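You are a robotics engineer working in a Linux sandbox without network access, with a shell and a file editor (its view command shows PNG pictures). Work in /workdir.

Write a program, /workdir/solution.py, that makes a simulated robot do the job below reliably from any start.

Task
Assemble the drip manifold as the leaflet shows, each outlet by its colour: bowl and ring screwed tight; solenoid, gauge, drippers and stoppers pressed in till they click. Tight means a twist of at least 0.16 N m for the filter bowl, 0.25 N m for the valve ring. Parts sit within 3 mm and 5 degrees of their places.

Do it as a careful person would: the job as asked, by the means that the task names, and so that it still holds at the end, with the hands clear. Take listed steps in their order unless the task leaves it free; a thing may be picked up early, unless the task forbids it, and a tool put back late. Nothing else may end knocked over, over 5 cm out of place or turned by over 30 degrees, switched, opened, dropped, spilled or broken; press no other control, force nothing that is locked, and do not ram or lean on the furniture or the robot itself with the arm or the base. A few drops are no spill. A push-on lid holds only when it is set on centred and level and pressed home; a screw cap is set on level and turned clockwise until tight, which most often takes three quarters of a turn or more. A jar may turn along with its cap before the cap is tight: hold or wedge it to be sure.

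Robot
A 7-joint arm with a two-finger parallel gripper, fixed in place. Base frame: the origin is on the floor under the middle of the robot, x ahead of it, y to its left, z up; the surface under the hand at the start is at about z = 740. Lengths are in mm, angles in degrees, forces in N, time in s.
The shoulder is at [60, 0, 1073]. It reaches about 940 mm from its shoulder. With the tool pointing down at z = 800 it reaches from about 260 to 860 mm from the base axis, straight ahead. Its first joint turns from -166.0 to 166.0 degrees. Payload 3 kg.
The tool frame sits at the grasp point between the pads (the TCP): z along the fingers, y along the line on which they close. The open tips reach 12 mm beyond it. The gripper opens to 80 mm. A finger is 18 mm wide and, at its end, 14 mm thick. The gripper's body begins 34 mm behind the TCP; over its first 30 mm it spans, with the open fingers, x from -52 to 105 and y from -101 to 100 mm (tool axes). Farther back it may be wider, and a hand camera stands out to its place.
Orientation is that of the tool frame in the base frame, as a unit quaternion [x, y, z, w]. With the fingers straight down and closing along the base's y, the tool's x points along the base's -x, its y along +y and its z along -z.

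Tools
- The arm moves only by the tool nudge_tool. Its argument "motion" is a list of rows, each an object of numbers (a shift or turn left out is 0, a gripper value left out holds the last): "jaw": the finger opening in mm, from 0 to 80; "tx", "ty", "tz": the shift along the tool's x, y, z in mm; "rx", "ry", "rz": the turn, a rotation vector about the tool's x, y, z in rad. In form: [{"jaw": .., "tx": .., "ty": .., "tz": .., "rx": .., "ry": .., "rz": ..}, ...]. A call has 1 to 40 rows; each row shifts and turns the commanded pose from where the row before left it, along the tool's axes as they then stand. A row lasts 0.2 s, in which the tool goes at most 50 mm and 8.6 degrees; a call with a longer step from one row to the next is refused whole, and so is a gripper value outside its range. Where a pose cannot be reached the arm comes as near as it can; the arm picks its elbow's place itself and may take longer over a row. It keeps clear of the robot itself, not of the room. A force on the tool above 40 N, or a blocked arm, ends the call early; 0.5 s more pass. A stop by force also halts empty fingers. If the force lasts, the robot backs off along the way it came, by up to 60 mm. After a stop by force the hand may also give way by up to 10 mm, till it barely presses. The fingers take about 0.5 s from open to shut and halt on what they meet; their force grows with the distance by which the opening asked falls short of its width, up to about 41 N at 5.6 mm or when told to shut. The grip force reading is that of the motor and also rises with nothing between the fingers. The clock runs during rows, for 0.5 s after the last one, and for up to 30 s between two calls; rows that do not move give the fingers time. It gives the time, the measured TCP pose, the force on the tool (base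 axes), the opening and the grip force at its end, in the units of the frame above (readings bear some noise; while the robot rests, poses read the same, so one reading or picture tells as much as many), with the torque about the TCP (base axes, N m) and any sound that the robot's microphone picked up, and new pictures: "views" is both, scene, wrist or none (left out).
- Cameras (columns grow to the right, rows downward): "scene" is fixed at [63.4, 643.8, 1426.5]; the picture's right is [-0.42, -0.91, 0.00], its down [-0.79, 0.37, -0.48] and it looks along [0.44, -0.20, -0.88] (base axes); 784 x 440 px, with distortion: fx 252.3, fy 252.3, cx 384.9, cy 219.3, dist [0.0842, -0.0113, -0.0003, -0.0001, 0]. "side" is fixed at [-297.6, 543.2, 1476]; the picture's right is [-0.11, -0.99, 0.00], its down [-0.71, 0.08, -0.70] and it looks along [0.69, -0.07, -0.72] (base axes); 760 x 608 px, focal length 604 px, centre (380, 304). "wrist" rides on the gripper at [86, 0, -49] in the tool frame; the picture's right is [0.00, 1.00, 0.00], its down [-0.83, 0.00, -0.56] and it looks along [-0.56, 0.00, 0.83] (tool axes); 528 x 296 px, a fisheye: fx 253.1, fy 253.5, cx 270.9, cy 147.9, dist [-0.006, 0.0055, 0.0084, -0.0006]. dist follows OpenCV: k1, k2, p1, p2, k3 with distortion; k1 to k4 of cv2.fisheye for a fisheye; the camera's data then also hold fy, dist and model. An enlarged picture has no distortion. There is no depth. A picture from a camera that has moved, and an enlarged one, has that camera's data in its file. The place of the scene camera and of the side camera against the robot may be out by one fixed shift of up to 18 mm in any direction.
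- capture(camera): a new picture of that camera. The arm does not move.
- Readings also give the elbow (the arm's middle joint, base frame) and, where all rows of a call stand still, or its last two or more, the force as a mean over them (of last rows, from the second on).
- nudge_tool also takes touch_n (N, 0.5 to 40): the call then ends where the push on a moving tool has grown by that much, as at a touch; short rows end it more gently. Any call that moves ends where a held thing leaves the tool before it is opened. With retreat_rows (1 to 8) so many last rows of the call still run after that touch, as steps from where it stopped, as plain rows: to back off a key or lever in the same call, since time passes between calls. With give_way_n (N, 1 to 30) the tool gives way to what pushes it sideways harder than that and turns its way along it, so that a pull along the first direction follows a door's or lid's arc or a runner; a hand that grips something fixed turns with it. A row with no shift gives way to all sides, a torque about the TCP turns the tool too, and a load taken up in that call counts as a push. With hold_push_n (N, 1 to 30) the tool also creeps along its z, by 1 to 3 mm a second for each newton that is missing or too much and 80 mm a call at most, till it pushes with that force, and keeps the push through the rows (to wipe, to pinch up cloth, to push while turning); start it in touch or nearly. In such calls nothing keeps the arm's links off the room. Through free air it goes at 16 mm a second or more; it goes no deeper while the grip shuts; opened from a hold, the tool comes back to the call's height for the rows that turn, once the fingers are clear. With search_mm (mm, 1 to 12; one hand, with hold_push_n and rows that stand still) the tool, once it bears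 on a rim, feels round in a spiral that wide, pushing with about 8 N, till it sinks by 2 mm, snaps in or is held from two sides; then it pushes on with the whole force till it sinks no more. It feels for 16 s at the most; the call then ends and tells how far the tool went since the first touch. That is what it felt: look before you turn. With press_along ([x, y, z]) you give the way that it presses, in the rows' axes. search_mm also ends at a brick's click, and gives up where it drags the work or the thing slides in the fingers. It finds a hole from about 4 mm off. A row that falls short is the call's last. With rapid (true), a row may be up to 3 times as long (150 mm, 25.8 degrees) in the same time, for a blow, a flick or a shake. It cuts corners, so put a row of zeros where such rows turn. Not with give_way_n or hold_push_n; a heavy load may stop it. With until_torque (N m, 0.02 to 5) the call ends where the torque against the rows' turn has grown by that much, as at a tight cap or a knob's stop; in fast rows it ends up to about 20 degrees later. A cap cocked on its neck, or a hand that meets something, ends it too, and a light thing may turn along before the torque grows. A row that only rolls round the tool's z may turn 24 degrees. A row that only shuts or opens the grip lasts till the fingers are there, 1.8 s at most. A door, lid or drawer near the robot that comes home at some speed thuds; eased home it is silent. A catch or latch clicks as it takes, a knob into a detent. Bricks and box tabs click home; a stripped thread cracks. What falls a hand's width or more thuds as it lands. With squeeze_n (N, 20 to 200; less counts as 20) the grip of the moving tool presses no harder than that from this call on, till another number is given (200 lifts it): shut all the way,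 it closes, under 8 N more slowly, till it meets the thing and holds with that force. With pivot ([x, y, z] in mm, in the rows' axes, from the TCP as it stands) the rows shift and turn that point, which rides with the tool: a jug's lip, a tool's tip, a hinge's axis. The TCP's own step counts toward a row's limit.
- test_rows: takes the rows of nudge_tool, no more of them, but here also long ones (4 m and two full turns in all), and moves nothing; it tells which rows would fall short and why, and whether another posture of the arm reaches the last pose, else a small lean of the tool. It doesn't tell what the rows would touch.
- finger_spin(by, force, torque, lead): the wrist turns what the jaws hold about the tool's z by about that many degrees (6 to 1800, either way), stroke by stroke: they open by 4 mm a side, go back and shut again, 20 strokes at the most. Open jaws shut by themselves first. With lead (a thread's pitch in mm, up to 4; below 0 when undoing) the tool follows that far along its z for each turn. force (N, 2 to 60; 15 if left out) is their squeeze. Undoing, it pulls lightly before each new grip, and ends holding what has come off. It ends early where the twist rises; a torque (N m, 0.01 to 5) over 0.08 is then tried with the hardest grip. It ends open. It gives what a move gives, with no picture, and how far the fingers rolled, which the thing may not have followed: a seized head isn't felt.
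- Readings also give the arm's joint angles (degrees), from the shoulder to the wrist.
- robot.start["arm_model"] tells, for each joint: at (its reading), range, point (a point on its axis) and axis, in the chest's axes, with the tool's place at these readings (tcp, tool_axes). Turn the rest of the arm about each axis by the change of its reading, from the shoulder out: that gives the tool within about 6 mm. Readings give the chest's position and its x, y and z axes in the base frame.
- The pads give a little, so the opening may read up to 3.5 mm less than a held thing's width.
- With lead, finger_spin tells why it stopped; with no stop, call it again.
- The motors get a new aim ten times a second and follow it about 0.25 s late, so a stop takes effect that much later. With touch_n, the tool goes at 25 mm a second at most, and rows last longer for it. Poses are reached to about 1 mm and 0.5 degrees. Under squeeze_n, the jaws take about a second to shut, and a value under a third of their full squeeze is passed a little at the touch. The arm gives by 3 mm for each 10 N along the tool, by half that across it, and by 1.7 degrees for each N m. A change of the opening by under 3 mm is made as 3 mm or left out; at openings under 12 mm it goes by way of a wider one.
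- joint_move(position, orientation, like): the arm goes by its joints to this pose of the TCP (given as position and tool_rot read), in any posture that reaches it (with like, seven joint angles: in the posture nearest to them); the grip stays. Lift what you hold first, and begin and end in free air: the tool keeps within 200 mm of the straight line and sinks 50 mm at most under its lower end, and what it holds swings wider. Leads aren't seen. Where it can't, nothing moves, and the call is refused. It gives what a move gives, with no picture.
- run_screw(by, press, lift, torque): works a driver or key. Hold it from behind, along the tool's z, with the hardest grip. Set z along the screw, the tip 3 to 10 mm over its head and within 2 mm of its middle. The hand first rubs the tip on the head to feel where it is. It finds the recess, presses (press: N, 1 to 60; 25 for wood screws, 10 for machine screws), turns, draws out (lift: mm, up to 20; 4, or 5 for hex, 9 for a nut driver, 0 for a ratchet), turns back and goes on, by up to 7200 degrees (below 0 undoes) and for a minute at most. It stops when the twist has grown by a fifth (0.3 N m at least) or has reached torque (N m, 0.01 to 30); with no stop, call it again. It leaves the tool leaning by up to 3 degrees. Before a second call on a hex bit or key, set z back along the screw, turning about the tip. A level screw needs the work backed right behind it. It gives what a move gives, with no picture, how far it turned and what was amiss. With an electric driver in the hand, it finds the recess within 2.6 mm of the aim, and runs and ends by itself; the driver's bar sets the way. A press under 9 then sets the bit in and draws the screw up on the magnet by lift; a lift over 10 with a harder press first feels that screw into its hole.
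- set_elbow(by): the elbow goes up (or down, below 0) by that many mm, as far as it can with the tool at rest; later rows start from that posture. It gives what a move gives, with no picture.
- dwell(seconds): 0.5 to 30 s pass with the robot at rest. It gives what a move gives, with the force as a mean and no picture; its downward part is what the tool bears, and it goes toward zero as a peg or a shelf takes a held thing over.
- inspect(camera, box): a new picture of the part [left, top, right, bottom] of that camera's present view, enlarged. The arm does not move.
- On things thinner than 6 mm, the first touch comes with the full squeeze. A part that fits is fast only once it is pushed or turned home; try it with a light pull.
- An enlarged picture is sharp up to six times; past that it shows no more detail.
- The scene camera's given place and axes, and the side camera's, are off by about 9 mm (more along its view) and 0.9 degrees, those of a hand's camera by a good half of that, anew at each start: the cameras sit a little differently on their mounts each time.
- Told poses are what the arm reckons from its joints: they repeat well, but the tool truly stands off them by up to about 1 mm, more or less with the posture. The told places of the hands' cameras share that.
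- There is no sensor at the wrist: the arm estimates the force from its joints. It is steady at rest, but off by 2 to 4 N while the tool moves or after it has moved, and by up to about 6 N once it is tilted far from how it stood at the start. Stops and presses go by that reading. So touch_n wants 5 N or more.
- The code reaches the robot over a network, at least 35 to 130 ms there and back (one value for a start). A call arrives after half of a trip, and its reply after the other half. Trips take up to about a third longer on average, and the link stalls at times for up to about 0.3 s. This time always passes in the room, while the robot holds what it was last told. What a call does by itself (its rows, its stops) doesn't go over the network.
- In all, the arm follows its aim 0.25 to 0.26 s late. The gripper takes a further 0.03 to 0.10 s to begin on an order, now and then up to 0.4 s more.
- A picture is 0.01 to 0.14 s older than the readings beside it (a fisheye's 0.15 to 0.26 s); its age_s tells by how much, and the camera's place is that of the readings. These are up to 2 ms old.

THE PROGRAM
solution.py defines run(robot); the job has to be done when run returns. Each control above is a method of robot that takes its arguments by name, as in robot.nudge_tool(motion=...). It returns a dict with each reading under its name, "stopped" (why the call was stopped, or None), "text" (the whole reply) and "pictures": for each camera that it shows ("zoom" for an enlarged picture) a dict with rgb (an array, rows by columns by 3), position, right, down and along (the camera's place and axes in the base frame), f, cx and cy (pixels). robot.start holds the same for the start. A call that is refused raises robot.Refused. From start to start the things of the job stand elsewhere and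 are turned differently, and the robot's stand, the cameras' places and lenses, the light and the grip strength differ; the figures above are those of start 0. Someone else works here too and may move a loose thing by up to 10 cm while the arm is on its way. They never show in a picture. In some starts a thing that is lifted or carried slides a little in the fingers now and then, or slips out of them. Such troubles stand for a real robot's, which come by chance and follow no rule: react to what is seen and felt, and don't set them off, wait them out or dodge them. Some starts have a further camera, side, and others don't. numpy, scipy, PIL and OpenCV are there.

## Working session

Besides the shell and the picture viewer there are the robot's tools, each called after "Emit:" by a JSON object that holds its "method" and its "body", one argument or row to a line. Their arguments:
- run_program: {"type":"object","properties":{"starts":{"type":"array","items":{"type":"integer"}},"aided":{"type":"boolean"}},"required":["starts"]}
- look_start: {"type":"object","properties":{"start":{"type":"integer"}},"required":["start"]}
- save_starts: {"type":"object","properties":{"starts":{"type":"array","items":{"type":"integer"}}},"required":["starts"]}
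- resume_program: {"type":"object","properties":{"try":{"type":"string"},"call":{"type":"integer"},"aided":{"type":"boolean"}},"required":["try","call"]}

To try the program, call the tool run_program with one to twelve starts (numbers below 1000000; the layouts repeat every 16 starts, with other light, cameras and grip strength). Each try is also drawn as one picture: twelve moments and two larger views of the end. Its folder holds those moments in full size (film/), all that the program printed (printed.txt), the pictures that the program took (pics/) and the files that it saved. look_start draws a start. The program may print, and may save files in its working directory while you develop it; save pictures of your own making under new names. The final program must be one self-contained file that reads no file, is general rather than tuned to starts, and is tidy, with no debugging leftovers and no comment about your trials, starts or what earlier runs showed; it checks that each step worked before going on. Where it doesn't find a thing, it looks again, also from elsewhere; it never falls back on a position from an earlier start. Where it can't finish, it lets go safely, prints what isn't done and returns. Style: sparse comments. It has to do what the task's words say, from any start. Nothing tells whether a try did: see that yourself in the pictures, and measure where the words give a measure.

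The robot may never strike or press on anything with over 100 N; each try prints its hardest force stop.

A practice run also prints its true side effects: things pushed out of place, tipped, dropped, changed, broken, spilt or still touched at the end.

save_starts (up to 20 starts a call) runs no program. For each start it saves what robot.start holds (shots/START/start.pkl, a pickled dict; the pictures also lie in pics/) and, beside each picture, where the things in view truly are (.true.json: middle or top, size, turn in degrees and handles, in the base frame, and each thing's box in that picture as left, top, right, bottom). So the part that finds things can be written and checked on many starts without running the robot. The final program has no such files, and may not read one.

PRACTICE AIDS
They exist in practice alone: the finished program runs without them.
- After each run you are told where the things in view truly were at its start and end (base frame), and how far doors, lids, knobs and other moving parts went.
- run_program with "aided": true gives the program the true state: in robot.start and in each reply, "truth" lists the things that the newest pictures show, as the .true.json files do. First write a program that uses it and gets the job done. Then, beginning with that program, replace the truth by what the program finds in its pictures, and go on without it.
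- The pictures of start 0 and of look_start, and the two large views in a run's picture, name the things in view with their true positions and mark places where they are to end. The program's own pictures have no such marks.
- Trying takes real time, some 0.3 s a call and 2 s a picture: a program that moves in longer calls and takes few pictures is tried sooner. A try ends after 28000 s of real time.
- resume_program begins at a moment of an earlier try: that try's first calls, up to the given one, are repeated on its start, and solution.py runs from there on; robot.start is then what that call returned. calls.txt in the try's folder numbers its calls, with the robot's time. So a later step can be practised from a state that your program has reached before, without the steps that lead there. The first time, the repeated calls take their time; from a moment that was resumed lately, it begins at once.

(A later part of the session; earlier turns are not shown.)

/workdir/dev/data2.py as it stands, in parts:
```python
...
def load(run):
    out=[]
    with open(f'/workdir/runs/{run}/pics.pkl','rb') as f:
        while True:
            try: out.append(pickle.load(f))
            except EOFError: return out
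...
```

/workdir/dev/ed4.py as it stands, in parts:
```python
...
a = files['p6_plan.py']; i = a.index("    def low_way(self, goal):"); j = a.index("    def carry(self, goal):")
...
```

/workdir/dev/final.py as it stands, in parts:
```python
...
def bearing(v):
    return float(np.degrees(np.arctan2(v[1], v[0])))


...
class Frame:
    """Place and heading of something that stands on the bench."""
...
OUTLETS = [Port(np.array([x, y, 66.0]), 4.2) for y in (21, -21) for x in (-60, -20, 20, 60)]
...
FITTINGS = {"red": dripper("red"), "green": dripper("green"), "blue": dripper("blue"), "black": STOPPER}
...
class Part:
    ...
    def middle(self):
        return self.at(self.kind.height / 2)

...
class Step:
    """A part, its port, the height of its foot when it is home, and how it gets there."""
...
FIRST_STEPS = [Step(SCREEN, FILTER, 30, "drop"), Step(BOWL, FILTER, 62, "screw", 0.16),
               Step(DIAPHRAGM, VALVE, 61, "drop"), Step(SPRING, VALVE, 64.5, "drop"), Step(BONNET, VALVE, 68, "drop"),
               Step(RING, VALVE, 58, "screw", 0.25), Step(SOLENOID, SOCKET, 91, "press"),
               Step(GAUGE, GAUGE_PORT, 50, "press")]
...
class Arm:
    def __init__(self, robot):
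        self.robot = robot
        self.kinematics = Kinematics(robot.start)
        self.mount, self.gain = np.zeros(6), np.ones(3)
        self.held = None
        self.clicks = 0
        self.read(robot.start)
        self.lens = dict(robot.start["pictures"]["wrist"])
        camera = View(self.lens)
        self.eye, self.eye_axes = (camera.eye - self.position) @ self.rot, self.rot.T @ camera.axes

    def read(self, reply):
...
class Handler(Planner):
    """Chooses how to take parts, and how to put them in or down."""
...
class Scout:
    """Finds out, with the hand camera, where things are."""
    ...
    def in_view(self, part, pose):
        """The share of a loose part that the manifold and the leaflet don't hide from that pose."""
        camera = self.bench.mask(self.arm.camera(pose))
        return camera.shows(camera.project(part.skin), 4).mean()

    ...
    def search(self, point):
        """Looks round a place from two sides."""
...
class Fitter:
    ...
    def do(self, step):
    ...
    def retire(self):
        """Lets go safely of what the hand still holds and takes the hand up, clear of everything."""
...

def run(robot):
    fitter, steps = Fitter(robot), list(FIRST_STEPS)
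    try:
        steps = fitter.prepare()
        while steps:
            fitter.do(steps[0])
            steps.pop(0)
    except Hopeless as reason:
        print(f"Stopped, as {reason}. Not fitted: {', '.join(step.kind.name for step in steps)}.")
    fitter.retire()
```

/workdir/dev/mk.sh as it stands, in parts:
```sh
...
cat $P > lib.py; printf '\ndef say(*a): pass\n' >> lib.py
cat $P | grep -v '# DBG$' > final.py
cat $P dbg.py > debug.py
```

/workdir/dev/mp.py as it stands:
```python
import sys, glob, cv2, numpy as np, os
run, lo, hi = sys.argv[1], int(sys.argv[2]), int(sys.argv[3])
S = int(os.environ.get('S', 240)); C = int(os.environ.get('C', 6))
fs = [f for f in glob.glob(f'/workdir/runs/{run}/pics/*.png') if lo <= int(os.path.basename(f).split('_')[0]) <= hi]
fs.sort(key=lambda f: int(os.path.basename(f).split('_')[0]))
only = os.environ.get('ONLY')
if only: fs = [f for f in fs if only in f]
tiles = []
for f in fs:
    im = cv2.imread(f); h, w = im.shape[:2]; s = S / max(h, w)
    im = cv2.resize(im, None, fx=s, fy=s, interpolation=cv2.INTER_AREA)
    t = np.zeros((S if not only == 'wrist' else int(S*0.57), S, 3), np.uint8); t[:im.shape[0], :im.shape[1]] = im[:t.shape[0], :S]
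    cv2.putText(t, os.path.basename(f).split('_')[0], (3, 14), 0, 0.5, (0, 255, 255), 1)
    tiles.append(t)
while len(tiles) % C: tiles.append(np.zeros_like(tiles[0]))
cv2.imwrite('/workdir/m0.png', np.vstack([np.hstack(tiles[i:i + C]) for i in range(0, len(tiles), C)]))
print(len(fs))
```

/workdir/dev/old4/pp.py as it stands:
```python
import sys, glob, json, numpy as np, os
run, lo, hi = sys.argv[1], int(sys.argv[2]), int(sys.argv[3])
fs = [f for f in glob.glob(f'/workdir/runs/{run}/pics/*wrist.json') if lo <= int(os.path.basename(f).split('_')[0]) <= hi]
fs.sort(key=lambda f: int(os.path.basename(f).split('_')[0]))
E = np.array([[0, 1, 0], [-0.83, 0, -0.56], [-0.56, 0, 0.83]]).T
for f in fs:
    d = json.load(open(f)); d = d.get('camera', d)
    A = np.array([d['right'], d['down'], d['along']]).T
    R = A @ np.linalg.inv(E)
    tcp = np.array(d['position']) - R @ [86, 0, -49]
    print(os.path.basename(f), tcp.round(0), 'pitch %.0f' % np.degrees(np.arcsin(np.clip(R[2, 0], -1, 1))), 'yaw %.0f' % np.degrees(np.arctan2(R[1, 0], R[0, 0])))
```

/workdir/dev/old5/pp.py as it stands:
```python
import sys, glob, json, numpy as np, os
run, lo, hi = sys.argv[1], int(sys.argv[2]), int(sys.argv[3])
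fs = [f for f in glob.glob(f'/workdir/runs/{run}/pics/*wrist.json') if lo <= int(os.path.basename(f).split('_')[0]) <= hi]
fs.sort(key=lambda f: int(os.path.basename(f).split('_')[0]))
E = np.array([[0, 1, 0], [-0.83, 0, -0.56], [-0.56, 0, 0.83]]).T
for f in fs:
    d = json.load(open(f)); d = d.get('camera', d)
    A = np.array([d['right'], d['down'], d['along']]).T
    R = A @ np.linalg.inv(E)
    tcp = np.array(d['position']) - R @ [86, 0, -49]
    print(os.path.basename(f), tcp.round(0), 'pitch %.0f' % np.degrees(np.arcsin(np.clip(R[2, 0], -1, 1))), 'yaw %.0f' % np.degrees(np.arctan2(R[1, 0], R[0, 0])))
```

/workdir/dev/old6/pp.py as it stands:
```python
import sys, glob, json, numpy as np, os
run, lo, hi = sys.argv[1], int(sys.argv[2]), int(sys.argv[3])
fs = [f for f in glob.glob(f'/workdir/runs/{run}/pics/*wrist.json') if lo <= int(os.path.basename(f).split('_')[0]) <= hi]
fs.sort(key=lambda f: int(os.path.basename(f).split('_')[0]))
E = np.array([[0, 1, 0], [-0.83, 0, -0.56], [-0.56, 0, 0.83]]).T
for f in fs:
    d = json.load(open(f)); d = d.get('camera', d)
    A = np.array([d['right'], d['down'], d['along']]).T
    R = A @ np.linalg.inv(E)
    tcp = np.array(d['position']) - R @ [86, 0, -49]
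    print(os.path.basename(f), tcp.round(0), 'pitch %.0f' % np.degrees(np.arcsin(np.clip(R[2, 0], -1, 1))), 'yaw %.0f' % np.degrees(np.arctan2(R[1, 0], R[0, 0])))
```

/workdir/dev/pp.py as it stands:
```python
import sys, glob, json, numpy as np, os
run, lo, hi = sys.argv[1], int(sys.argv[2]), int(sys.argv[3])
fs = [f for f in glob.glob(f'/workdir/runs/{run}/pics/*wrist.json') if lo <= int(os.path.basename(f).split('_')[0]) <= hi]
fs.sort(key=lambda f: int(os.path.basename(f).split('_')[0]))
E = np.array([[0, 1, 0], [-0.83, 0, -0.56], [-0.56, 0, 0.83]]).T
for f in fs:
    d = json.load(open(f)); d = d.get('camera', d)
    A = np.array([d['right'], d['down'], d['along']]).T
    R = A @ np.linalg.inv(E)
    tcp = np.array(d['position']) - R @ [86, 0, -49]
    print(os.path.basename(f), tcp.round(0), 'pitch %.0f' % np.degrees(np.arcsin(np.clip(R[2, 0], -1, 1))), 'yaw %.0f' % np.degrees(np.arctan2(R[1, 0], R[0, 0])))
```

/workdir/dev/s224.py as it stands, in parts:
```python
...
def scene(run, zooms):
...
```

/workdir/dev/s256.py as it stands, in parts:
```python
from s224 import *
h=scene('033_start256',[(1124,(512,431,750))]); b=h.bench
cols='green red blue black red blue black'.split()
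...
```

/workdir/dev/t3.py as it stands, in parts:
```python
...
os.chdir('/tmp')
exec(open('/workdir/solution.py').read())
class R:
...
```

Emit:
{"method": "run_program", "body": {
  "starts": [256,260,261,262,263,264,265,266,267,268,269,270]
}}

```text
start 256: the program ran to its end; ended at 1234 s after 1093 calls; force stops 0; side effects: none; picture: runs/035_start256/film.png
truly, at the start (base frame, mm): filter screen middle [369.0, 741.0, 775.0], turned -96.0 degrees; valve diaphragm middle [258.0, 789.0, 749.0], turned 127.0 degrees; diaphragm spring middle [324.0, 711.0, 749.0], turned 100.0 degrees; valve bonnet middle [132.0, 687.0, 756.0], turned 115.0 degrees; filter bowl middle [16.0, 615.0, 763.0], turned -159.0 degrees; valve ring middle [100.0, 559.0, 749.0], turned -71.0 degrees; valve solenoid middle [747.0, 291.0, 753.0], turned -137.0 degrees; pressure gauge middle [688.0, 175.0, 758.0], turned -149.0 degrees; red dripper middle [319.0, 293.0, 750.0], turned -149.0 degrees; blue dripper middle [716.0, 469.0, 750.0], turned -167.0 degrees; black outlet stopper middle [679.0, 91.0, 750.0], turned -105.0 degrees; green dripper middle [497.0, 502.0, 750.0], turned -129.0 degrees; green dripper middle [546.0, 297.0, 750.0], turned -108.0 degrees; red dripper middle [543.0, 552.0, 750.0], turned 100.0 degrees; blue dripper middle [749.0, 397.0, 750.0], turned 85.0 degrees; black outlet stopper middle [575.0, 462.0, 752.0], turned -165.0 degrees
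truly, at the end (base frame, mm): filter screen middle [244.0, 600.0, 805.0], turned -104.0 degrees; valve diaphragm middle [299.0, 546.0, 810.0], turned 137.0 degrees; diaphragm spring middle [299.0, 546.0, 814.0], turned 76.0 degrees; valve bonnet middle [299.0, 547.0, 824.0], turned 86.0 degrees; filter bowl middle [244.0, 601.0, 826.0], turned -148.0 degrees; valve ring middle [300.0, 546.0, 807.0], turned -42.0 degrees; valve solenoid middle [299.0, 547.0, 855.0], turned 50.0 degrees; pressure gauge middle [347.0, 500.0, 808.0], turned 86.0 degrees; red dripper middle [372.0, 445.0, 813.0], turned -94.0 degrees; blue dripper middle [400.0, 417.0, 813.0], turned -98.0 degrees; black outlet stopper middle [428.0, 389.0, 807.0], turned -100.0 degrees; green dripper middle [401.0, 475.0, 813.0], turned -16.0 degrees; green dripper middle [457.0, 361.0, 813.0], turned -2.0 degrees; red dripper middle [429.0, 447.0, 813.0], turned 6.0 degrees; blue dripper middle [458.0, 419.0, 813.0], turned -16.0 degrees; black outlet stopper middle [486.0, 390.0, 807.0], turned -171.0 degrees

start 260: the program ran to its end; ended at 1322 s after 1119 calls; force stops 0; side effects: none; picture: runs/035_start260/film.png
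truly, at the start (base frame, mm): filter screen middle [280.0, 816.0, 775.0], turned -38.0 degrees; valve diaphragm middle [232.0, 396.0, 749.0], turned -9.0 degrees; diaphragm spring middle [402.0, 647.0, 749.0], turned -129.0 degrees; valve bonnet middle [328.0, 322.0, 756.0], turned -56.0 degrees; filter bowl middle [398.0, 278.0, 763.0], turned -3.0 degrees; valve ring middle [205.0, 596.0, 749.0], turned 117.0 degrees; valve solenoid middle [705.0, 319.0, 753.0], turned 83.0 degrees; pressure gauge middle [579.0, -8.0, 758.0], turned 65.0 degrees; red dripper middle [541.0, 163.0, 750.0], turned -100.0 degrees; blue dripper middle [479.0, 176.0, 750.0], turned 46.0 degrees; black outlet stopper middle [379.0, 213.0, 752.0], turned 113.0 degrees; green dripper middle [535.0, 37.0, 750.0], turned 104.0 degrees; green dripper middle [825.0, 315.0, 750.0], turned -161.0 degrees; red dripper middle [824.0, 53.0, 750.0], turned -31.0 degrees; blue dripper middle [635.0, 205.0, 750.0], turned -54.0 degrees; black outlet stopper middle [695.0, 137.0, 752.0], turned 122.0 degrees
truly, at the end (base frame, mm): filter screen middle [355.0, 496.0, 805.0], turned -128.0 degrees; valve diaphragm middle [411.0, 441.0, 810.0], turned -34.0 degrees; diaphragm spring middle [411.0, 441.0, 814.0], turned -130.0 degrees; valve bonnet middle [411.0, 441.0, 824.0], turned -51.0 degrees; filter bowl middle [355.0, 497.0, 826.0], turned 41.0 degrees; valve ring middle [410.0, 441.0, 807.0], turned 95.0 degrees; valve solenoid middle [411.0, 441.0, 855.0], turned 94.0 degrees; pressure gauge middle [457.0, 394.0, 808.0], turned -75.0 degrees; red dripper middle [481.0, 340.0, 813.0], turned -31.0 degrees; blue dripper middle [567.0, 313.0, 813.0], turned -24.0 degrees; black outlet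 stopper middle [538.0, 283.0, 807.0], turned 104.0 degrees; green dripper middle [511.0, 369.0, 813.0], turned -3.0 degrees; green dripper middle [566.0, 255.0, 813.0], turned -39.0 degrees; red dripper middle [539.0, 341.0, 813.0], turned 8.0 degrees; blue dripper middle [509.0, 312.0, 813.0], turned -65.0 degrees; black outlet stopper middle [596.0, 284.0, 807.0], turned 176.0 degrees

start 261: the program ran to its end; ended at 1103 s after 943 calls; force stops 0; side effects: none; picture: runs/035_start261/film.png
truly, at the start (base frame, mm): filter screen middle [621.0, 18.0, 775.0], turned 138.0 degrees; valve diaphragm middle [590.0, -174.0, 749.0], turned 104.0 degrees; diaphragm spring middle [695.0, -291.0, 749.0], turned -179.0 degrees; valve bonnet middle [498.0, 7.0, 756.0], turned 94.0 degrees; filter bowl middle [607.0, -358.0, 763.0], turned -100.0 degrees; valve ring middle [816.0, -259.0, 749.0], turned -65.0 degrees; valve solenoid middle [43.0, -467.0, 753.0], turned 20.0 degrees; pressure gauge middle [318.0, -797.0, 758.0], turned 123.0 degrees; red dripper middle [461.0, -442.0, 750.0], turned 63.0 degrees; blue dripper middle [208.0, -291.0, 750.0], turned 33.0 degrees; black outlet stopper middle [238.0, -376.0, 752.0], turned -8.0 degrees; green dripper middle [53.0, -714.0, 750.0], turned -62.0 degrees; green dripper middle [314.0, -706.0, 750.0], turned 6.0 degrees; red dripper middle [-105.0, -620.0, 750.0], turned -151.0 degrees; blue dripper middle [-38.0, -504.0, 750.0], turned 130.0 degrees; black outlet stopper middle [183.0, -603.0, 752.0], turned -55.0 degrees
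truly, at the end (base frame, mm): filter screen middle [495.0, -281.0, 805.0], turned 74.0 degrees; valve diaphragm middle [440.0, -336.0, 810.0], turned 56.0 degrees; diaphragm spring middle [440.0, -336.0, 814.0], turned 164.0 degrees; valve bonnet middle [440.0, -336.0, 824.0], turned 21.0 degrees; filter bowl middle [495.0, -280.0, 826.0], turned -5.0 degrees; valve ring middle [440.0, -336.0, 807.0], turned 155.0 degrees; valve solenoid middle [440.0, -336.0, 855.0], turned -74.0 degrees; pressure gauge middle [394.0, -383.0, 808.0], turned -116.0 degrees; red dripper middle [340.0, -408.0, 813.0], turned -143.0 degrees; blue dripper middle [313.0, -494.0, 813.0], turned -93.0 degrees; black outlet stopper middle [285.0, -523.0, 807.0], turned -58.0 degrees; green dripper middle [369.0, -438.0, 813.0], turned -105.0 degrees; green dripper middle [255.0, -493.0, 813.0], turned -123.0 degrees; red dripper middle [341.0, -466.0, 813.0], turned -106.0 degrees; blue dripper middle [311.0, -437.0, 813.0], turned -108.0 degrees; black outlet stopper middle [283.0, -465.0, 807.0], turned -5.0 degrees

start 262: the program ran to its end; ended at 1283 s after 1081 calls; force stops 0; side effects: none; picture: runs/035_start262/film.png
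truly, at the start (base frame, mm): filter screen middle [666.0, 536.0, 775.0], turned -60.0 degrees; valve diaphragm middle [671.0, 182.0, 749.0], turned -95.0 degrees; diaphragm spring middle [710.0, 330.0, 749.0], turned -179.0 degrees; valve bonnet middle [436.0, 433.0, 756.0], turned -40.0 degrees; filter bowl middle [651.0, 409.0, 763.0], turned 149.0 degrees; valve ring middle [368.0, 248.0, 749.0], turned 130.0 degrees; valve solenoid middle [693.0, -121.0, 753.0], turned -120.0 degrees; pressure gauge middle [762.0, -235.0, 758.0], turned 113.0 degrees; red dripper middle [451.0, 122.0, 750.0], turned 139.0 degrees; blue dripper middle [327.0, -236.0, 750.0], turned -48.0 degrees; black outlet stopper middle [423.0, -51.0, 752.0], turned -57.0 degrees; green dripper middle [778.0, -339.0, 750.0], turned 115.0 degrees; green dripper middle [684.0, -203.0, 750.0], turned 136.0 degrees; red dripper middle [723.0, -301.0, 750.0], turned -21.0 degrees; blue dripper middle [546.0, -455.0, 750.0], turned -118.0 degrees; black outlet stopper middle [377.0, -80.0, 752.0], turned -77.0 degrees
truly, at the end (base frame, mm): filter screen middle [547.0, 203.0, 805.0], turned -29.0 degrees; valve diaphragm middle [548.0, 125.0, 810.0], turned -130.0 degrees; diaphragm spring middle [548.0, 125.0, 814.0], turned -159.0 degrees; valve bonnet middle [547.0, 125.0, 824.0], turned -106.0 degrees; filter bowl middle [548.0, 203.0, 826.0], turned 174.0 degrees; valve ring middle [548.0, 125.0, 807.0], turned 133.0 degrees; valve solenoid middle [547.0, 125.0, 855.0], turned 4.0 degrees; pressure gauge middle [548.0, 59.0, 808.0], turned -42.0 degrees; red dripper middle [528.0, 3.0, 813.0], turned -98.0 degrees; blue dripper middle [528.0, -37.0, 813.0], turned -87.0 degrees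; black outlet stopper middle [570.0, -117.0, 807.0], turned -24.0 degrees; green dripper middle [528.0, -117.0, 813.0], turned -45.0 degrees; green dripper middle [570.0, 3.0, 813.0], turned -50.0 degrees; red dripper middle [570.0, -37.0, 813.0], turned -38.0 degrees; blue dripper middle [570.0, -77.0, 813.0], turned 35.0 degrees; black outlet stopper middle [528.0, -77.0, 807.0], turned -111.0 degrees

start 263: the program ran to its end; ended at 1177 s after 1013 calls; force stops 0; side effects: none; picture: runs/035_start263/film.png
truly, at the start (base frame, mm): filter screen middle [-2.0, 761.0, 775.0], turned 115.0 degrees; valve diaphragm middle [272.0, 698.0, 749.0], turned -130.0 degrees; diaphragm spring middle [364.0, 277.0, 749.0], turned -102.0 degrees; valve bonnet middle [225.0, 792.0, 756.0], turned -86.0 degrees; filter bowl middle [219.0, 429.0, 763.0], turned 100.0 degrees; valve ring middle [102.0, 512.0, 749.0], turned 112.0 degrees; valve solenoid middle [699.0, 82.0, 753.0], turned 17.0 degrees; pressure gauge middle [420.0, 162.0, 758.0], turned 159.0 degrees; red dripper middle [444.0, 101.0, 750.0], turned -40.0 degrees; blue dripper middle [573.0, 483.0, 750.0], turned -41.0 degrees; black outlet stopper middle [607.0, -23.0, 752.0], turned 41.0 degrees; green dripper middle [315.0, 361.0, 750.0], turned 147.0 degrees; green dripper middle [308.0, 260.0, 750.0], turned 19.0 degrees; red dripper middle [490.0, 59.0, 750.0], turned -8.0 degrees; blue dripper middle [670.0, 169.0, 750.0], turned -6.0 degrees; black outlet stopper middle [422.0, 260.0, 752.0], turned -14.0 degrees
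truly, at the end (base frame, mm): filter screen middle [283.0, 566.0, 805.0], turned 124.0 degrees; valve diaphragm middle [338.0, 512.0, 810.0], turned -173.0 degrees; diaphragm spring middle [338.0, 512.0, 814.0], turned -86.0 degrees; valve bonnet middle [338.0, 512.0, 824.0], turned -116.0 degrees; filter bowl middle [283.0, 567.0, 826.0], turned 111.0 degrees; valve ring middle [338.0, 512.0, 807.0], turned 132.0 degrees; valve solenoid middle [338.0, 512.0, 855.0], turned 8.0 degrees; pressure gauge middle [385.0, 465.0, 808.0], turned 4.0 degrees; red dripper middle [467.0, 412.0, 813.0], turned -5.0 degrees; blue dripper middle [438.0, 383.0, 813.0], turned -86.0 degrees; black outlet stopper middle [524.0, 356.0, 807.0], turned 96.0 degrees; green dripper middle [494.0, 326.0, 813.0], turned -26.0 degrees; green dripper middle [439.0, 441.0, 813.0], turned -6.0 degrees; red dripper middle [409.0, 411.0, 813.0], turned -75.0 degrees; blue dripper middle [496.0, 384.0, 813.0], turned -17.0 degrees; black outlet stopper middle [466.0, 354.0, 807.0], turned 37.0 degrees

start 264: the program ran to its end; ended at 1366 s after 1197 calls; force stops 0; side effects: none; picture: runs/035_start264/film.png
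truly, at the start (base frame, mm): filter screen middle [289.0, 837.0, 775.0], turned -172.0 degrees; valve diaphragm middle [146.0, 526.0, 749.0], turned 96.0 degrees; diaphragm spring middle [147.0, 614.0, 749.0], turned -108.0 degrees; valve bonnet middle [242.0, 613.0, 756.0], turned 38.0 degrees; filter bowl middle [452.0, 742.0, 763.0], turned -163.0 degrees; valve ring middle [285.0, 398.0, 749.0], turned 33.0 degrees; valve solenoid middle [738.0, 417.0, 753.0], turned -92.0 degrees; pressure gauge middle [585.0, 564.0, 758.0], turned -19.0 degrees; red dripper middle [534.0, 323.0, 750.0], turned -151.0 degrees; blue dripper middle [407.0, 429.0, 750.0], turned -154.0 degrees; black outlet stopper middle [861.0, 191.0, 752.0], turned -120.0 degrees; green dripper middle [427.0, 223.0, 750.0], turned 22.0 degrees; green dripper middle [797.0, 49.0, 750.0], turned -170.0 degrees; red dripper middle [803.0, 142.0, 750.0], turned -120.0 degrees; blue dripper middle [643.0, 472.0, 750.0], turned -175.0 degrees; black outlet stopper middle [439.0, 364.0, 752.0], turned 117.0 degrees
truly, at the end (base frame, mm): filter screen middle [389.0, 604.0, 805.0], turned 80.0 degrees; valve diaphragm middle [443.0, 549.0, 810.0], turned 68.0 degrees; diaphragm spring middle [443.0, 549.0, 814.0], turned -165.0 degrees; valve bonnet middle [442.0, 549.0, 824.0], turned 0.0 degrees; filter bowl middle [388.0, 604.0, 826.0], turned -112.0 degrees; valve ring middle [443.0, 548.0, 807.0], turned 70.0 degrees; valve solenoid middle [442.0, 549.0, 855.0], turned 7.0 degrees; pressure gauge middle [489.0, 501.0, 808.0], turned 126.0 degrees; red dripper middle [514.0, 447.0, 813.0], turned -54.0 degrees; blue dripper middle [600.0, 419.0, 813.0], turned -1.0 degrees; black outlet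 stopper middle [628.0, 391.0, 807.0], turned -140.0 degrees; green dripper middle [544.0, 476.0, 813.0], turned -26.0 degrees; green dripper middle [598.0, 361.0, 813.0], turned -27.0 degrees; red dripper middle [572.0, 448.0, 813.0], turned -33.0 degrees; blue dripper middle [542.0, 418.0, 813.0], turned 72.0 degrees; black outlet stopper middle [570.0, 390.0, 807.0], turned 152.0 degrees

start 265: the program ran to its end; ended at 1258 s after 1063 calls; force stops 0; side effects: none; picture: runs/035_start265/film.png
truly, at the start (base frame, mm): filter screen middle [309.0, 673.0, 775.0], turned 52.0 degrees; valve diaphragm middle [139.0, 756.0, 749.0], turned -38.0 degrees; diaphragm spring middle [-42.0, 797.0, 749.0], turned 36.0 degrees; valve bonnet middle [143.0, 471.0, 756.0], turned -107.0 degrees; filter bowl middle [42.0, 635.0, 763.0], turned -151.0 degrees; valve ring middle [103.0, 564.0, 749.0], turned 38.0 degrees; valve solenoid middle [631.0, 227.0, 753.0], turned -25.0 degrees; pressure gauge middle [570.0, 415.0, 758.0], turned 130.0 degrees; red dripper middle [424.0, 568.0, 750.0], turned -25.0 degrees; blue dripper middle [425.0, 165.0, 750.0], turned -94.0 degrees; black outlet stopper middle [706.0, 119.0, 752.0], turned 55.0 degrees; green dripper middle [478.0, 80.0, 750.0], turned -70.0 degrees; green dripper middle [407.0, 257.0, 750.0], turned -124.0 degrees; red dripper middle [542.0, 80.0, 750.0], turned -169.0 degrees; blue dripper middle [293.0, 335.0, 750.0], turned 164.0 degrees; black outlet stopper middle [260.0, 376.0, 752.0], turned 20.0 degrees
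truly, at the end (base frame, mm): filter screen middle [247.0, 600.0, 805.0], turned 76.0 degrees; valve diaphragm middle [302.0, 545.0, 810.0], turned -53.0 degrees; diaphragm spring middle [302.0, 545.0, 814.0], turned 6.0 degrees; valve bonnet middle [302.0, 545.0, 824.0], turned -148.0 degrees; filter bowl middle [247.0, 600.0, 826.0], turned -156.0 degrees; valve ring middle [302.0, 545.0, 807.0], turned 54.0 degrees; valve solenoid middle [302.0, 545.0, 855.0], turned -37.0 degrees; pressure gauge middle [349.0, 498.0, 808.0], turned 79.0 degrees; red dripper middle [373.0, 444.0, 813.0], turned -31.0 degrees; blue dripper middle [401.0, 415.0, 813.0], turned -44.0 degrees; black outlet stopper middle [487.0, 388.0, 807.0], turned 95.0 degrees; green dripper middle [403.0, 473.0, 813.0], turned -4.0 degrees; green dripper middle [458.0, 358.0, 813.0], turned -24.0 degrees; red dripper middle [431.0, 445.0, 813.0], turned 6.0 degrees; blue dripper middle [459.0, 416.0, 813.0], turned 6.0 degrees; black outlet stopper middle [429.0, 387.0, 807.0], turned -10.0 degrees

start 266: the program ran to its end; ended at 1099 s after 1019 calls; force stops 0; side effects: none; picture: runs/035_start266/film.png
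truly, at the start (base frame, mm): filter screen middle [101.0, 702.0, 775.0], turned -137.0 degrees; valve diaphragm middle [224.0, 703.0, 749.0], turned 83.0 degrees; diaphragm spring middle [190.0, 773.0, 749.0], turned 70.0 degrees; valve bonnet middle [126.0, 456.0, 756.0], turned 58.0 degrees; filter bowl middle [-3.0, 680.0, 763.0], turned 86.0 degrees; valve ring middle [-70.0, 616.0, 749.0], turned -72.0 degrees; valve solenoid middle [656.0, 193.0, 753.0], turned -128.0 degrees; pressure gauge middle [610.0, 108.0, 758.0], turned -33.0 degrees; red dripper middle [170.0, 306.0, 750.0], turned -43.0 degrees; blue dripper middle [610.0, 364.0, 750.0], turned 58.0 degrees; black outlet stopper middle [583.0, 192.0, 752.0], turned -62.0 degrees; green dripper middle [540.0, 225.0, 750.0], turned 95.0 degrees; green dripper middle [227.0, 280.0, 750.0], turned -172.0 degrees; red dripper middle [373.0, 125.0, 750.0], turned -68.0 degrees; blue dripper middle [282.0, 234.0, 750.0], turned -127.0 degrees; black outlet stopper middle [253.0, 377.0, 752.0], turned -116.0 degrees
truly, at the end (base frame, mm): filter screen middle [175.0, 601.0, 805.0], turned -117.0 degrees; valve diaphragm middle [231.0, 544.0, 810.0], turned 108.0 degrees; diaphragm spring middle [231.0, 545.0, 814.0], turned 85.0 degrees; valve bonnet middle [231.0, 545.0, 824.0], turned 62.0 degrees; filter bowl middle [176.0, 600.0, 826.0], turned 106.0 degrees; valve ring middle [231.0, 545.0, 807.0], turned -89.0 degrees; valve solenoid middle [231.0, 545.0, 855.0], turned 15.0 degrees; pressure gauge middle [278.0, 498.0, 808.0], turned -174.0 degrees; red dripper middle [361.0, 445.0, 813.0], turned 6.0 degrees; blue dripper middle [331.0, 416.0, 813.0], turned -66.0 degrees; black outlet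 stopper middle [417.0, 389.0, 807.0], turned -66.0 degrees; green dripper middle [388.0, 359.0, 813.0], turned -46.0 degrees; green dripper middle [332.0, 474.0, 813.0], turned -4.0 degrees; red dripper middle [303.0, 444.0, 813.0], turned -57.0 degrees; blue dripper middle [389.0, 417.0, 813.0], turned -16.0 degrees; black outlet stopper middle [359.0, 387.0, 807.0], turned -166.0 degrees

start 267: the program ran to its end; ended at 1138 s after 994 calls; force stops 0; side effects: none; picture: runs/035_start267/film.png
truly, at the start (base frame, mm): filter screen middle [567.0, 475.0, 775.0], turned 34.0 degrees; valve diaphragm middle [678.0, 232.0, 749.0], turned 130.0 degrees; diaphragm spring middle [477.0, 243.0, 749.0], turned 172.0 degrees; valve bonnet middle [401.0, 129.0, 756.0], turned -73.0 degrees; filter bowl middle [566.0, 279.0, 763.0], turned -33.0 degrees; valve ring middle [419.0, 400.0, 749.0], turned 162.0 degrees; valve solenoid middle [461.0, -15.0, 753.0], turned -92.0 degrees; pressure gauge middle [713.0, -412.0, 758.0], turned -155.0 degrees; red dripper middle [539.0, -531.0, 750.0], turned -94.0 degrees; blue dripper middle [369.0, -323.0, 750.0], turned 104.0 degrees; black outlet stopper middle [546.0, -260.0, 752.0], turned 66.0 degrees; green dripper middle [345.0, -172.0, 750.0], turned -136.0 degrees; green dripper middle [442.0, -239.0, 750.0], turned 93.0 degrees; red dripper middle [407.0, -68.0, 750.0], turned -145.0 degrees; blue dripper middle [350.0, -249.0, 750.0], turned -135.0 degrees; black outlet stopper middle [340.0, -112.0, 752.0], turned -97.0 degrees
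truly, at the end (base frame, mm): filter screen middle [550.0, 150.0, 805.0], turned 14.0 degrees; valve diaphragm middle [551.0, 71.0, 810.0], turned 156.0 degrees; diaphragm spring middle [551.0, 70.0, 814.0], turned 167.0 degrees; valve bonnet middle [551.0, 71.0, 824.0], turned -27.0 degrees; filter bowl middle [551.0, 149.0, 826.0], turned -17.0 degrees; valve ring middle [551.0, 71.0, 807.0], turned 125.0 degrees; valve solenoid middle [551.0, 71.0, 855.0], turned -34.0 degrees; pressure gauge middle [551.0, 5.0, 808.0], turned 80.0 degrees; red dripper middle [572.0, -91.0, 813.0], turned -61.0 degrees; blue dripper middle [572.0, -131.0, 813.0], turned -49.0 degrees; black outlet stopper middle [530.0, -131.0, 807.0], turned 60.0 degrees; green dripper middle [572.0, -51.0, 813.0], turned -49.0 degrees; green dripper middle [530.0, -171.0, 813.0], turned -91.0 degrees; red dripper middle [530.0, -51.0, 813.0], turned -123.0 degrees; blue dripper middle [530.0, -91.0, 813.0], turned -89.0 degrees; black outlet stopper middle [572.0, -171.0, 807.0], turned -151.0 degrees

start 268: the program ran to its end; ended at 1231 s after 1060 calls; force stops 0; side effects: none; picture: runs/035_start268/film.png
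truly, at the start (base frame, mm): filter screen middle [638.0, 262.0, 775.0], turned -40.0 degrees; valve diaphragm middle [441.0, 114.0, 749.0], turned 20.0 degrees; diaphragm spring middle [511.0, 479.0, 749.0], turned 144.0 degrees; valve bonnet middle [476.0, 334.0, 756.0], turned 26.0 degrees; filter bowl middle [767.0, 30.0, 763.0], turned -125.0 degrees; valve ring middle [515.0, 68.0, 749.0], turned 178.0 degrees; valve solenoid middle [714.0, -299.0, 753.0], turned -178.0 degrees; pressure gauge middle [490.0, -458.0, 758.0], turned -14.0 degrees; red dripper middle [576.0, -459.0, 750.0], turned -111.0 degrees; blue dripper middle [769.0, -118.0, 750.0], turned 9.0 degrees; black outlet stopper middle [421.0, -371.0, 752.0], turned 177.0 degrees; green dripper middle [443.0, -228.0, 750.0], turned 48.0 degrees; green dripper middle [426.0, -59.0, 750.0], turned 111.0 degrees; red dripper middle [651.0, -324.0, 750.0], turned -148.0 degrees; blue dripper middle [463.0, -293.0, 750.0], turned -126.0 degrees; black outlet stopper middle [657.0, -409.0, 752.0], turned 33.0 degrees
truly, at the end (base frame, mm): filter screen middle [653.0, 150.0, 805.0], turned -66.0 degrees; valve diaphragm middle [653.0, 72.0, 810.0], turned -11.0 degrees; diaphragm spring middle [653.0, 72.0, 814.0], turned 74.0 degrees; valve bonnet middle [653.0, 72.0, 824.0], turned -29.0 degrees; filter bowl middle [653.0, 150.0, 826.0], turned -70.0 degrees; valve ring middle [652.0, 72.0, 807.0], turned -143.0 degrees; valve solenoid middle [653.0, 72.0, 855.0], turned 3.0 degrees; pressure gauge middle [652.0, 6.0, 808.0], turned -125.0 degrees; red dripper middle [631.0, -50.0, 813.0], turned -100.0 degrees; blue dripper middle [631.0, -90.0, 813.0], turned -66.0 degrees; black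 outlet stopper middle [631.0, -130.0, 807.0], turned -110.0 degrees; green dripper middle [673.0, -50.0, 813.0], turned -48.0 degrees; green dripper middle [630.0, -170.0, 813.0], turned -82.0 degrees; red dripper middle [673.0, -90.0, 813.0], turned -58.0 degrees; blue dripper middle [673.0, -130.0, 813.0], turned -92.0 degrees; black outlet stopper middle [672.0, -170.0, 807.0], turned 73.0 degrees

start 269: the program ran to its end; ended at 1206 s after 1041 calls; force stops 0; side effects: none; picture: runs/035_start269/film.png
truly, at the start (base frame, mm): filter screen middle [230.0, 649.0, 775.0], turned 64.0 degrees; valve diaphragm middle [376.0, 640.0, 749.0], turned 146.0 degrees; diaphragm spring middle [134.0, 568.0, 749.0], turned -56.0 degrees; valve bonnet middle [143.0, 496.0, 756.0], turned 134.0 degrees; filter bowl middle [204.0, 453.0, 763.0], turned 103.0 degrees; valve ring middle [68.0, 635.0, 749.0], turned -47.0 degrees; valve solenoid middle [345.0, 368.0, 753.0], turned -103.0 degrees; pressure gauge middle [638.0, 43.0, 758.0], turned 180.0 degrees; red dripper middle [525.0, 493.0, 750.0], turned -49.0 degrees; blue dripper middle [374.0, 301.0, 750.0], turned -101.0 degrees; black outlet stopper middle [440.0, 165.0, 752.0], turned 81.0 degrees; green dripper middle [551.0, 21.0, 750.0], turned 44.0 degrees; green dripper middle [287.0, 250.0, 750.0], turned 103.0 degrees; red dripper middle [595.0, 501.0, 750.0], turned 131.0 degrees; blue dripper middle [730.0, 340.0, 750.0], turned 66.0 degrees; black outlet stopper middle [279.0, 311.0, 752.0], turned -127.0 degrees
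truly, at the end (base frame, mm): filter screen middle [280.0, 565.0, 805.0], turned 45.0 degrees; valve diaphragm middle [335.0, 510.0, 810.0], turned 133.0 degrees; diaphragm spring middle [334.0, 510.0, 814.0], turned -56.0 degrees; valve bonnet middle [334.0, 511.0, 824.0], turned 104.0 degrees; filter bowl middle [280.0, 566.0, 826.0], turned 130.0 degrees; valve ring middle [335.0, 511.0, 807.0], turned -43.0 degrees; valve solenoid middle [334.0, 511.0, 855.0], turned -61.0 degrees; pressure gauge middle [382.0, 464.0, 808.0], turned 24.0 degrees; red dripper middle [407.0, 410.0, 813.0], turned -76.0 degrees; blue dripper middle [435.0, 382.0, 813.0], turned -52.0 degrees; black outlet stopper middle [464.0, 353.0, 807.0], turned 60.0 degrees; green dripper middle [436.0, 440.0, 813.0], turned -6.0 degrees; green dripper middle [492.0, 325.0, 813.0], turned -34.0 degrees; red dripper middle [465.0, 411.0, 813.0], turned 5.0 degrees; blue dripper middle [493.0, 383.0, 813.0], turned -18.0 degrees; black outlet stopper middle [522.0, 355.0, 807.0], turned -167.0 degrees

start 270: the program ran to its end; ended at 1170 s after 1052 calls; force stops 0; side effects: none; picture: runs/035_start270/film.png
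truly, at the start (base frame, mm): filter screen middle [104.0, 763.0, 775.0], turned 113.0 degrees; valve diaphragm middle [-153.0, 646.0, 749.0], turned -154.0 degrees; diaphragm spring middle [164.0, 628.0, 749.0], turned 92.0 degrees; valve bonnet middle [26.0, 548.0, 756.0], turned -126.0 degrees; filter bowl middle [142.0, 343.0, 763.0], turned -161.0 degrees; valve ring middle [63.0, 421.0, 749.0], turned 102.0 degrees; valve solenoid middle [629.0, 159.0, 753.0], turned -159.0 degrees; pressure gauge middle [605.0, 395.0, 758.0], turned 140.0 degrees; red dripper middle [530.0, 436.0, 750.0], turned -115.0 degrees; blue dripper middle [650.0, 52.0, 750.0], turned 62.0 degrees; black outlet stopper middle [732.0, 158.0, 752.0], turned -23.0 degrees; green dripper middle [391.0, 240.0, 750.0], turned -73.0 degrees; green dripper middle [297.0, 246.0, 750.0], turned 180.0 degrees; red dripper middle [347.0, 130.0, 750.0], turned 156.0 degrees; blue dripper middle [760.0, 235.0, 750.0], turned 10.0 degrees; black outlet stopper middle [234.0, 395.0, 752.0], turned 20.0 degrees
truly, at the end (base frame, mm): filter screen middle [244.0, 529.0, 805.0], turned 87.0 degrees; valve diaphragm middle [300.0, 474.0, 810.0], turned 123.0 degrees; diaphragm spring middle [300.0, 474.0, 814.0], turned 47.0 degrees; valve bonnet middle [300.0, 474.0, 824.0], turned -177.0 degrees; filter bowl middle [244.0, 529.0, 826.0], turned 162.0 degrees; valve ring middle [300.0, 475.0, 807.0], turned 89.0 degrees; valve solenoid middle [300.0, 474.0, 855.0], turned 50.0 degrees; pressure gauge middle [347.0, 428.0, 808.0], turned 60.0 degrees; red dripper middle [372.0, 374.0, 813.0], turned -75.0 degrees; blue dripper middle [401.0, 346.0, 813.0], turned -67.0 degrees; black outlet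 stopper middle [487.0, 320.0, 807.0], turned 3.0 degrees; green dripper middle [458.0, 290.0, 813.0], turned -25.0 degrees; green dripper middle [402.0, 404.0, 813.0], turned -6.0 degrees; red dripper middle [430.0, 376.0, 813.0], turned -16.0 degrees; blue dripper middle [459.0, 348.0, 813.0], turned 7.0 degrees; black outlet stopper middle [429.0, 318.0, 807.0], turned -30.0 degrees
```

```bash
cd /workdir/dev; export OMP_NUM_THREADS=1 OPENBLAS_NUM_THREADS=1; for s in 256 260 261 262 263 264 265 266 267 268 269 270; do echo "== $s: printed [$(cat ../runs/035_start$s/printed.txt)]"; python3 pp.py 035_start$s 100 3000 | tr -d '[]' | awk '$4>850' | tr '\n' ';'; echo; done
```

```text
== 256: printed []

== 260: printed []

== 261: printed []

== 262: printed []

== 263: printed []
168_wrist.json 248. 481. 954. pitch 30 yaw -105;173_wrist.json 214. 462. 954. pitch 30 yaw -15;
== 264: printed []
149_wrist.json 421. 727. 878. pitch 30 yaw 30;
== 265: printed []

== 266: printed []

== 267: printed []
488_wrist.json 463. 336. 954. pitch 30 yaw -120;492_wrist.json 435. 335. 954. pitch 30 yaw -60;
== 268: printed []

== 269: printed []

== 270: printed []
```

View /workdir/runs/035_start256/film.png

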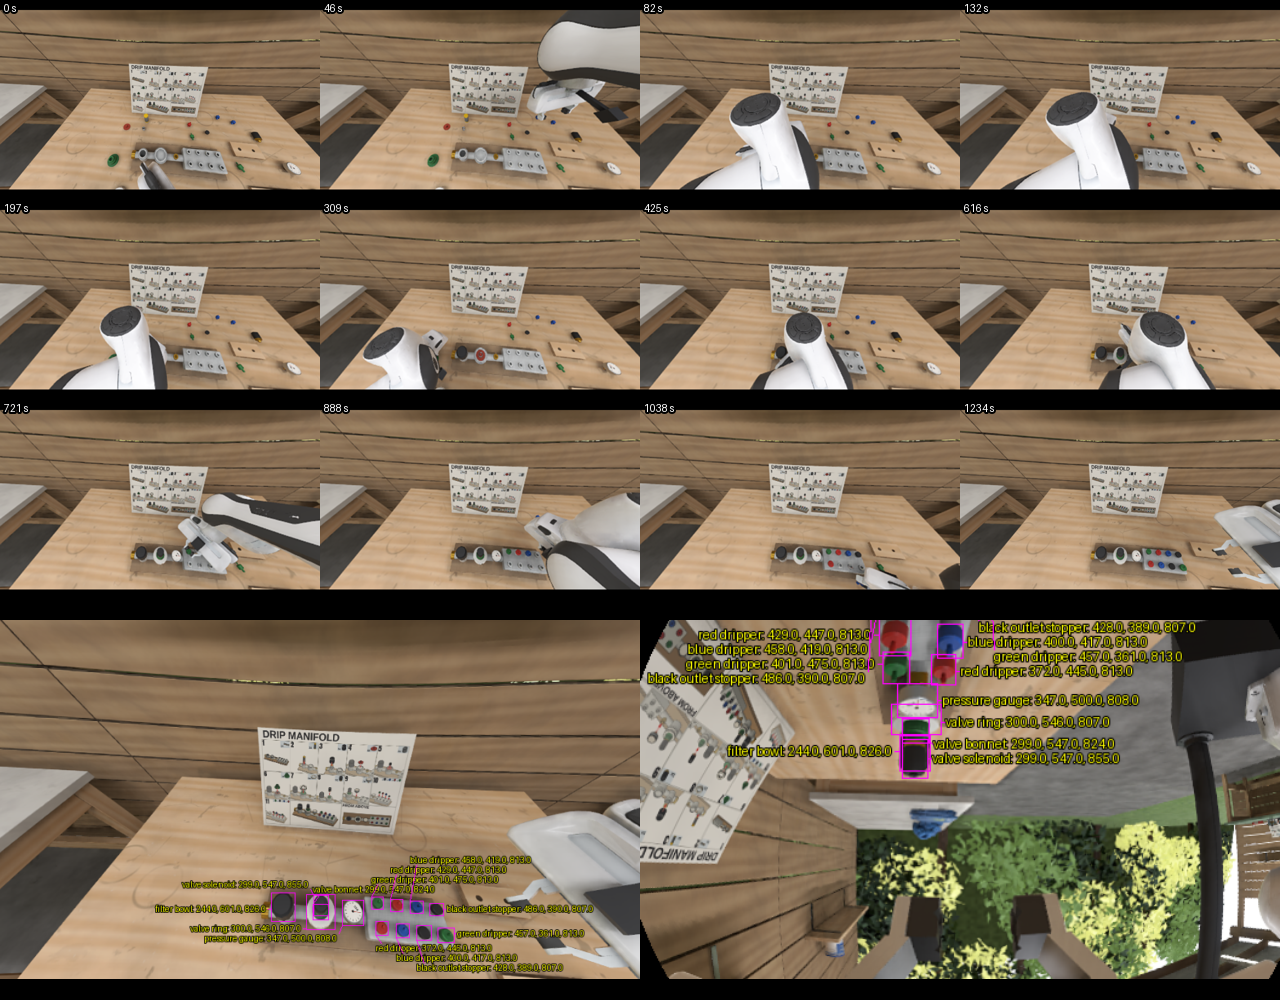

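```bash
cd /workdir/dev; export OMP_NUM_THREADS=1 OPENBLAS_NUM_THREADS=1; sed -n 1105,1122p ../runs/033_start256/calls.txt; cat > mkres.py <<'EOF'
from s224 import *
h=scene('033_start256',[(1124,(512,431,750))]); b=h.bench; a=h.arm
src=open('final.py').read()
src=src[:src.index('def run(robot):')]
start=pickle.load(open('/workdir/shots/256/start.pkl','rb'))
st={k:v for k,v in start.items() if k!='pictures'}; st['pictures']={'wrist':start['pictures']['wrist']}
pickle.dump(dict(start=st,frame=(b.frame.x,b.frame.y,b.frame.yaw,b.frame.z),leaflet=(b.leaflet.x,b.leaflet.y,b.leaflet.yaw,b.leaflet.z),racks=b.racks,mount=a.mount,gain=a.gain),open('/workdir/res256.pkl','wb'))
src+='''
def run(robot):
    import pickle
    d = pickle.load(open("/workdir/res256.pkl", "rb"))
    now = robot.start
    class R:
        start = d["start"]
        Refused = robot.Refused
        def __getattr__(self, name): return getattr(robot, name)
    f = Fitter(R()); b = f.bench
    f.arm.read(now); f.arm.mount, f.arm.gain = d["mount"], d["gain"]
    b.frame, b.leaflet, b.racks = Frame(*d["frame"]), Frame(*d["leaflet"]), d["racks"]
    steps = FIRST_STEPS + [Step(FITTINGS[c], o, 55, "press") for c, o in zip("green red blue black red blue black green".split(), OUTLETS)]
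    b.fitted = [s.home for s in steps[:-1]]
    b.trodden = [np.array(p, float) for p in [(369,741,750),(16,615,750),(747,291,750),(679,91,750),(319,293,750),(543,552,750)]]
    f.scout.search(np.array([512., 431, 750]))
    print([(p.kind.name, p.middle.round(1), round(bearing(p.axis))) for p in b.loose])
    old = Scout.vantage
    def vantage(self, part, hover):
        v = old(self, part, hover)
        print("hover", hover.position.round(), "sees", round(self.in_view(part, hover), 2), "own" if v is hover else ("other", v.position.round()))
        return v
    Scout.vantage = vantage
    ag = Handler.any_grasp
    def any_grasp(self, part):
        import builtins
        global PITCHES
        keep, PITCHES = PITCHES, ((0, 10) if part.middle[1] > 420 and abs(part.middle[0] - 512) < 10 else PITCHES)
        try: return ag(self, part)
        finally: PITCHES = keep
    Handler.any_grasp = any_grasp
    rec = Fitter.recover
    def recover(self):
        import sys; print("trouble", sys.exc_info()[1]); rec(self)
    Fitter.recover = recover
    f.do(steps[-1]); print("done", f.arm.clicks)
    f.retire()
'''
open('/workdir/solution.py','w').write(src)
EOF
python3 mkres.py; python3 pp.py 033_start256 1100 1120
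```

```text
1105 1219.6 s inspect
1106 1221.1 s nudge_tool
1107 1222.0 s nudge_tool
1108 1226.6 s nudge_tool
1109 1230.1 s joint_move
1110 1231.1 s nudge_tool
1111 1231.2 s capture
1112 1231.3 s inspect
1113 1231.4 s inspect
1114 1233.4 s joint_move
1115 1234.2 s nudge_tool
1116 1234.3 s capture
1117 1234.4 s inspect
1118 1234.7 s inspect
1119 1241.0 s joint_move
1120 1241.8 s nudge_tool
1121 1241.8 s capture
1122 1241.9 s inspect
1117_wrist.json [514. 434. 817.] pitch 9 yaw -138
```

Emit:
{"method": "resume_program", "body": {
  "try": "033_start256",
  "call": 1116
}}

```text
start 256: the program ran to its end; ended at 1329 s after 90 calls; force stops 0; side effects: none; picture: runs/036_start256/film.png
truly, at the start (base frame, mm): filter screen middle [369.0, 741.0, 775.0], turned -96.0 degrees; valve diaphragm middle [258.0, 789.0, 749.0], turned 127.0 degrees; diaphragm spring middle [324.0, 711.0, 749.0], turned 100.0 degrees; valve bonnet middle [132.0, 687.0, 756.0], turned 115.0 degrees; filter bowl middle [16.0, 615.0, 763.0], turned -159.0 degrees; valve ring middle [100.0, 559.0, 749.0], turned -71.0 degrees; valve solenoid middle [747.0, 291.0, 753.0], turned -137.0 degrees; pressure gauge middle [688.0, 175.0, 758.0], turned -149.0 degrees; red dripper middle [319.0, 293.0, 750.0], turned -149.0 degrees; blue dripper middle [716.0, 469.0, 750.0], turned -167.0 degrees; black outlet stopper middle [679.0, 91.0, 750.0], turned -105.0 degrees; green dripper middle [497.0, 502.0, 750.0], turned -129.0 degrees; green dripper middle [546.0, 297.0, 750.0], turned -108.0 degrees; red dripper middle [543.0, 552.0, 750.0], turned 100.0 degrees; blue dripper middle [749.0, 397.0, 750.0], turned 85.0 degrees; black outlet stopper middle [575.0,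 462.0, 752.0], turned -165.0 degrees
truly, at the end (base frame, mm): filter screen middle [247.0, 602.0, 805.0], turned -90.0 degrees; valve diaphragm middle [301.0, 546.0, 810.0], turned 137.0 degrees; diaphragm spring middle [301.0, 547.0, 814.0], turned 86.0 degrees; valve bonnet middle [301.0, 546.0, 824.0], turned 65.0 degrees; filter bowl middle [247.0, 601.0, 826.0], turned -149.0 degrees; valve ring middle [302.0, 546.0, 807.0], turned -28.0 degrees; valve solenoid middle [301.0, 546.0, 855.0], turned 49.0 degrees; pressure gauge middle [348.0, 499.0, 808.0], turned 86.0 degrees; red dripper middle [373.0, 445.0, 813.0], turned -93.0 degrees; blue dripper middle [401.0, 417.0, 813.0], turned -96.0 degrees; black outlet stopper middle [429.0, 388.0, 807.0], turned -79.0 degrees; green dripper middle [458.0, 360.0, 813.0], turned 86.0 degrees; green dripper middle [403.0, 475.0, 813.0], turned 25.0 degrees; red dripper middle [431.0, 446.0, 813.0], turned 16.0 degrees; blue dripper middle [459.0, 418.0, 813.0], turned -16.0 degrees; black outlet stopper middle [487.0, 390.0, 807.0], turned -171.0 degrees
[('green dripper', array([510.7, 430.6, 750. ]), 131)]
hover [515. 435. 815.] sees 0.25 ('other', array([546., 431., 863.]))
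hover [383. 258. 817.] sees 1.0 own
done 1
```

```bash
cd /workdir/dev; export OMP_NUM_THREADS=1 OPENBLAS_NUM_THREADS=1; cp final.py ../solution.py; cmp ../solution.py ../runs/035_start260/solution.py && echo restored; rm -f /workdir/res256.pkl
C=8 S=190 python3 mp.py 035_start263 145 182; cp ../m0.png ../m1.png; C=8 S=190 python3 mp.py 035_start264 120 160; cp ../m0.png ../m2.png;  C=8 S=190 python3 mp.py 035_start267 465 505; python3 -c "
import cv2,numpy as np
a=[cv2.imread('/workdir/m%d.png'%i) for i in (1,2,0)]
bar=np.full((8,a[0].shape[1],3),255,np.uint8)
cv2.imwrite('/workdir/m0.png',np.vstack([a[0],bar,a[1],bar,a[2]]))"
```

```text
restored
13
11
10
```

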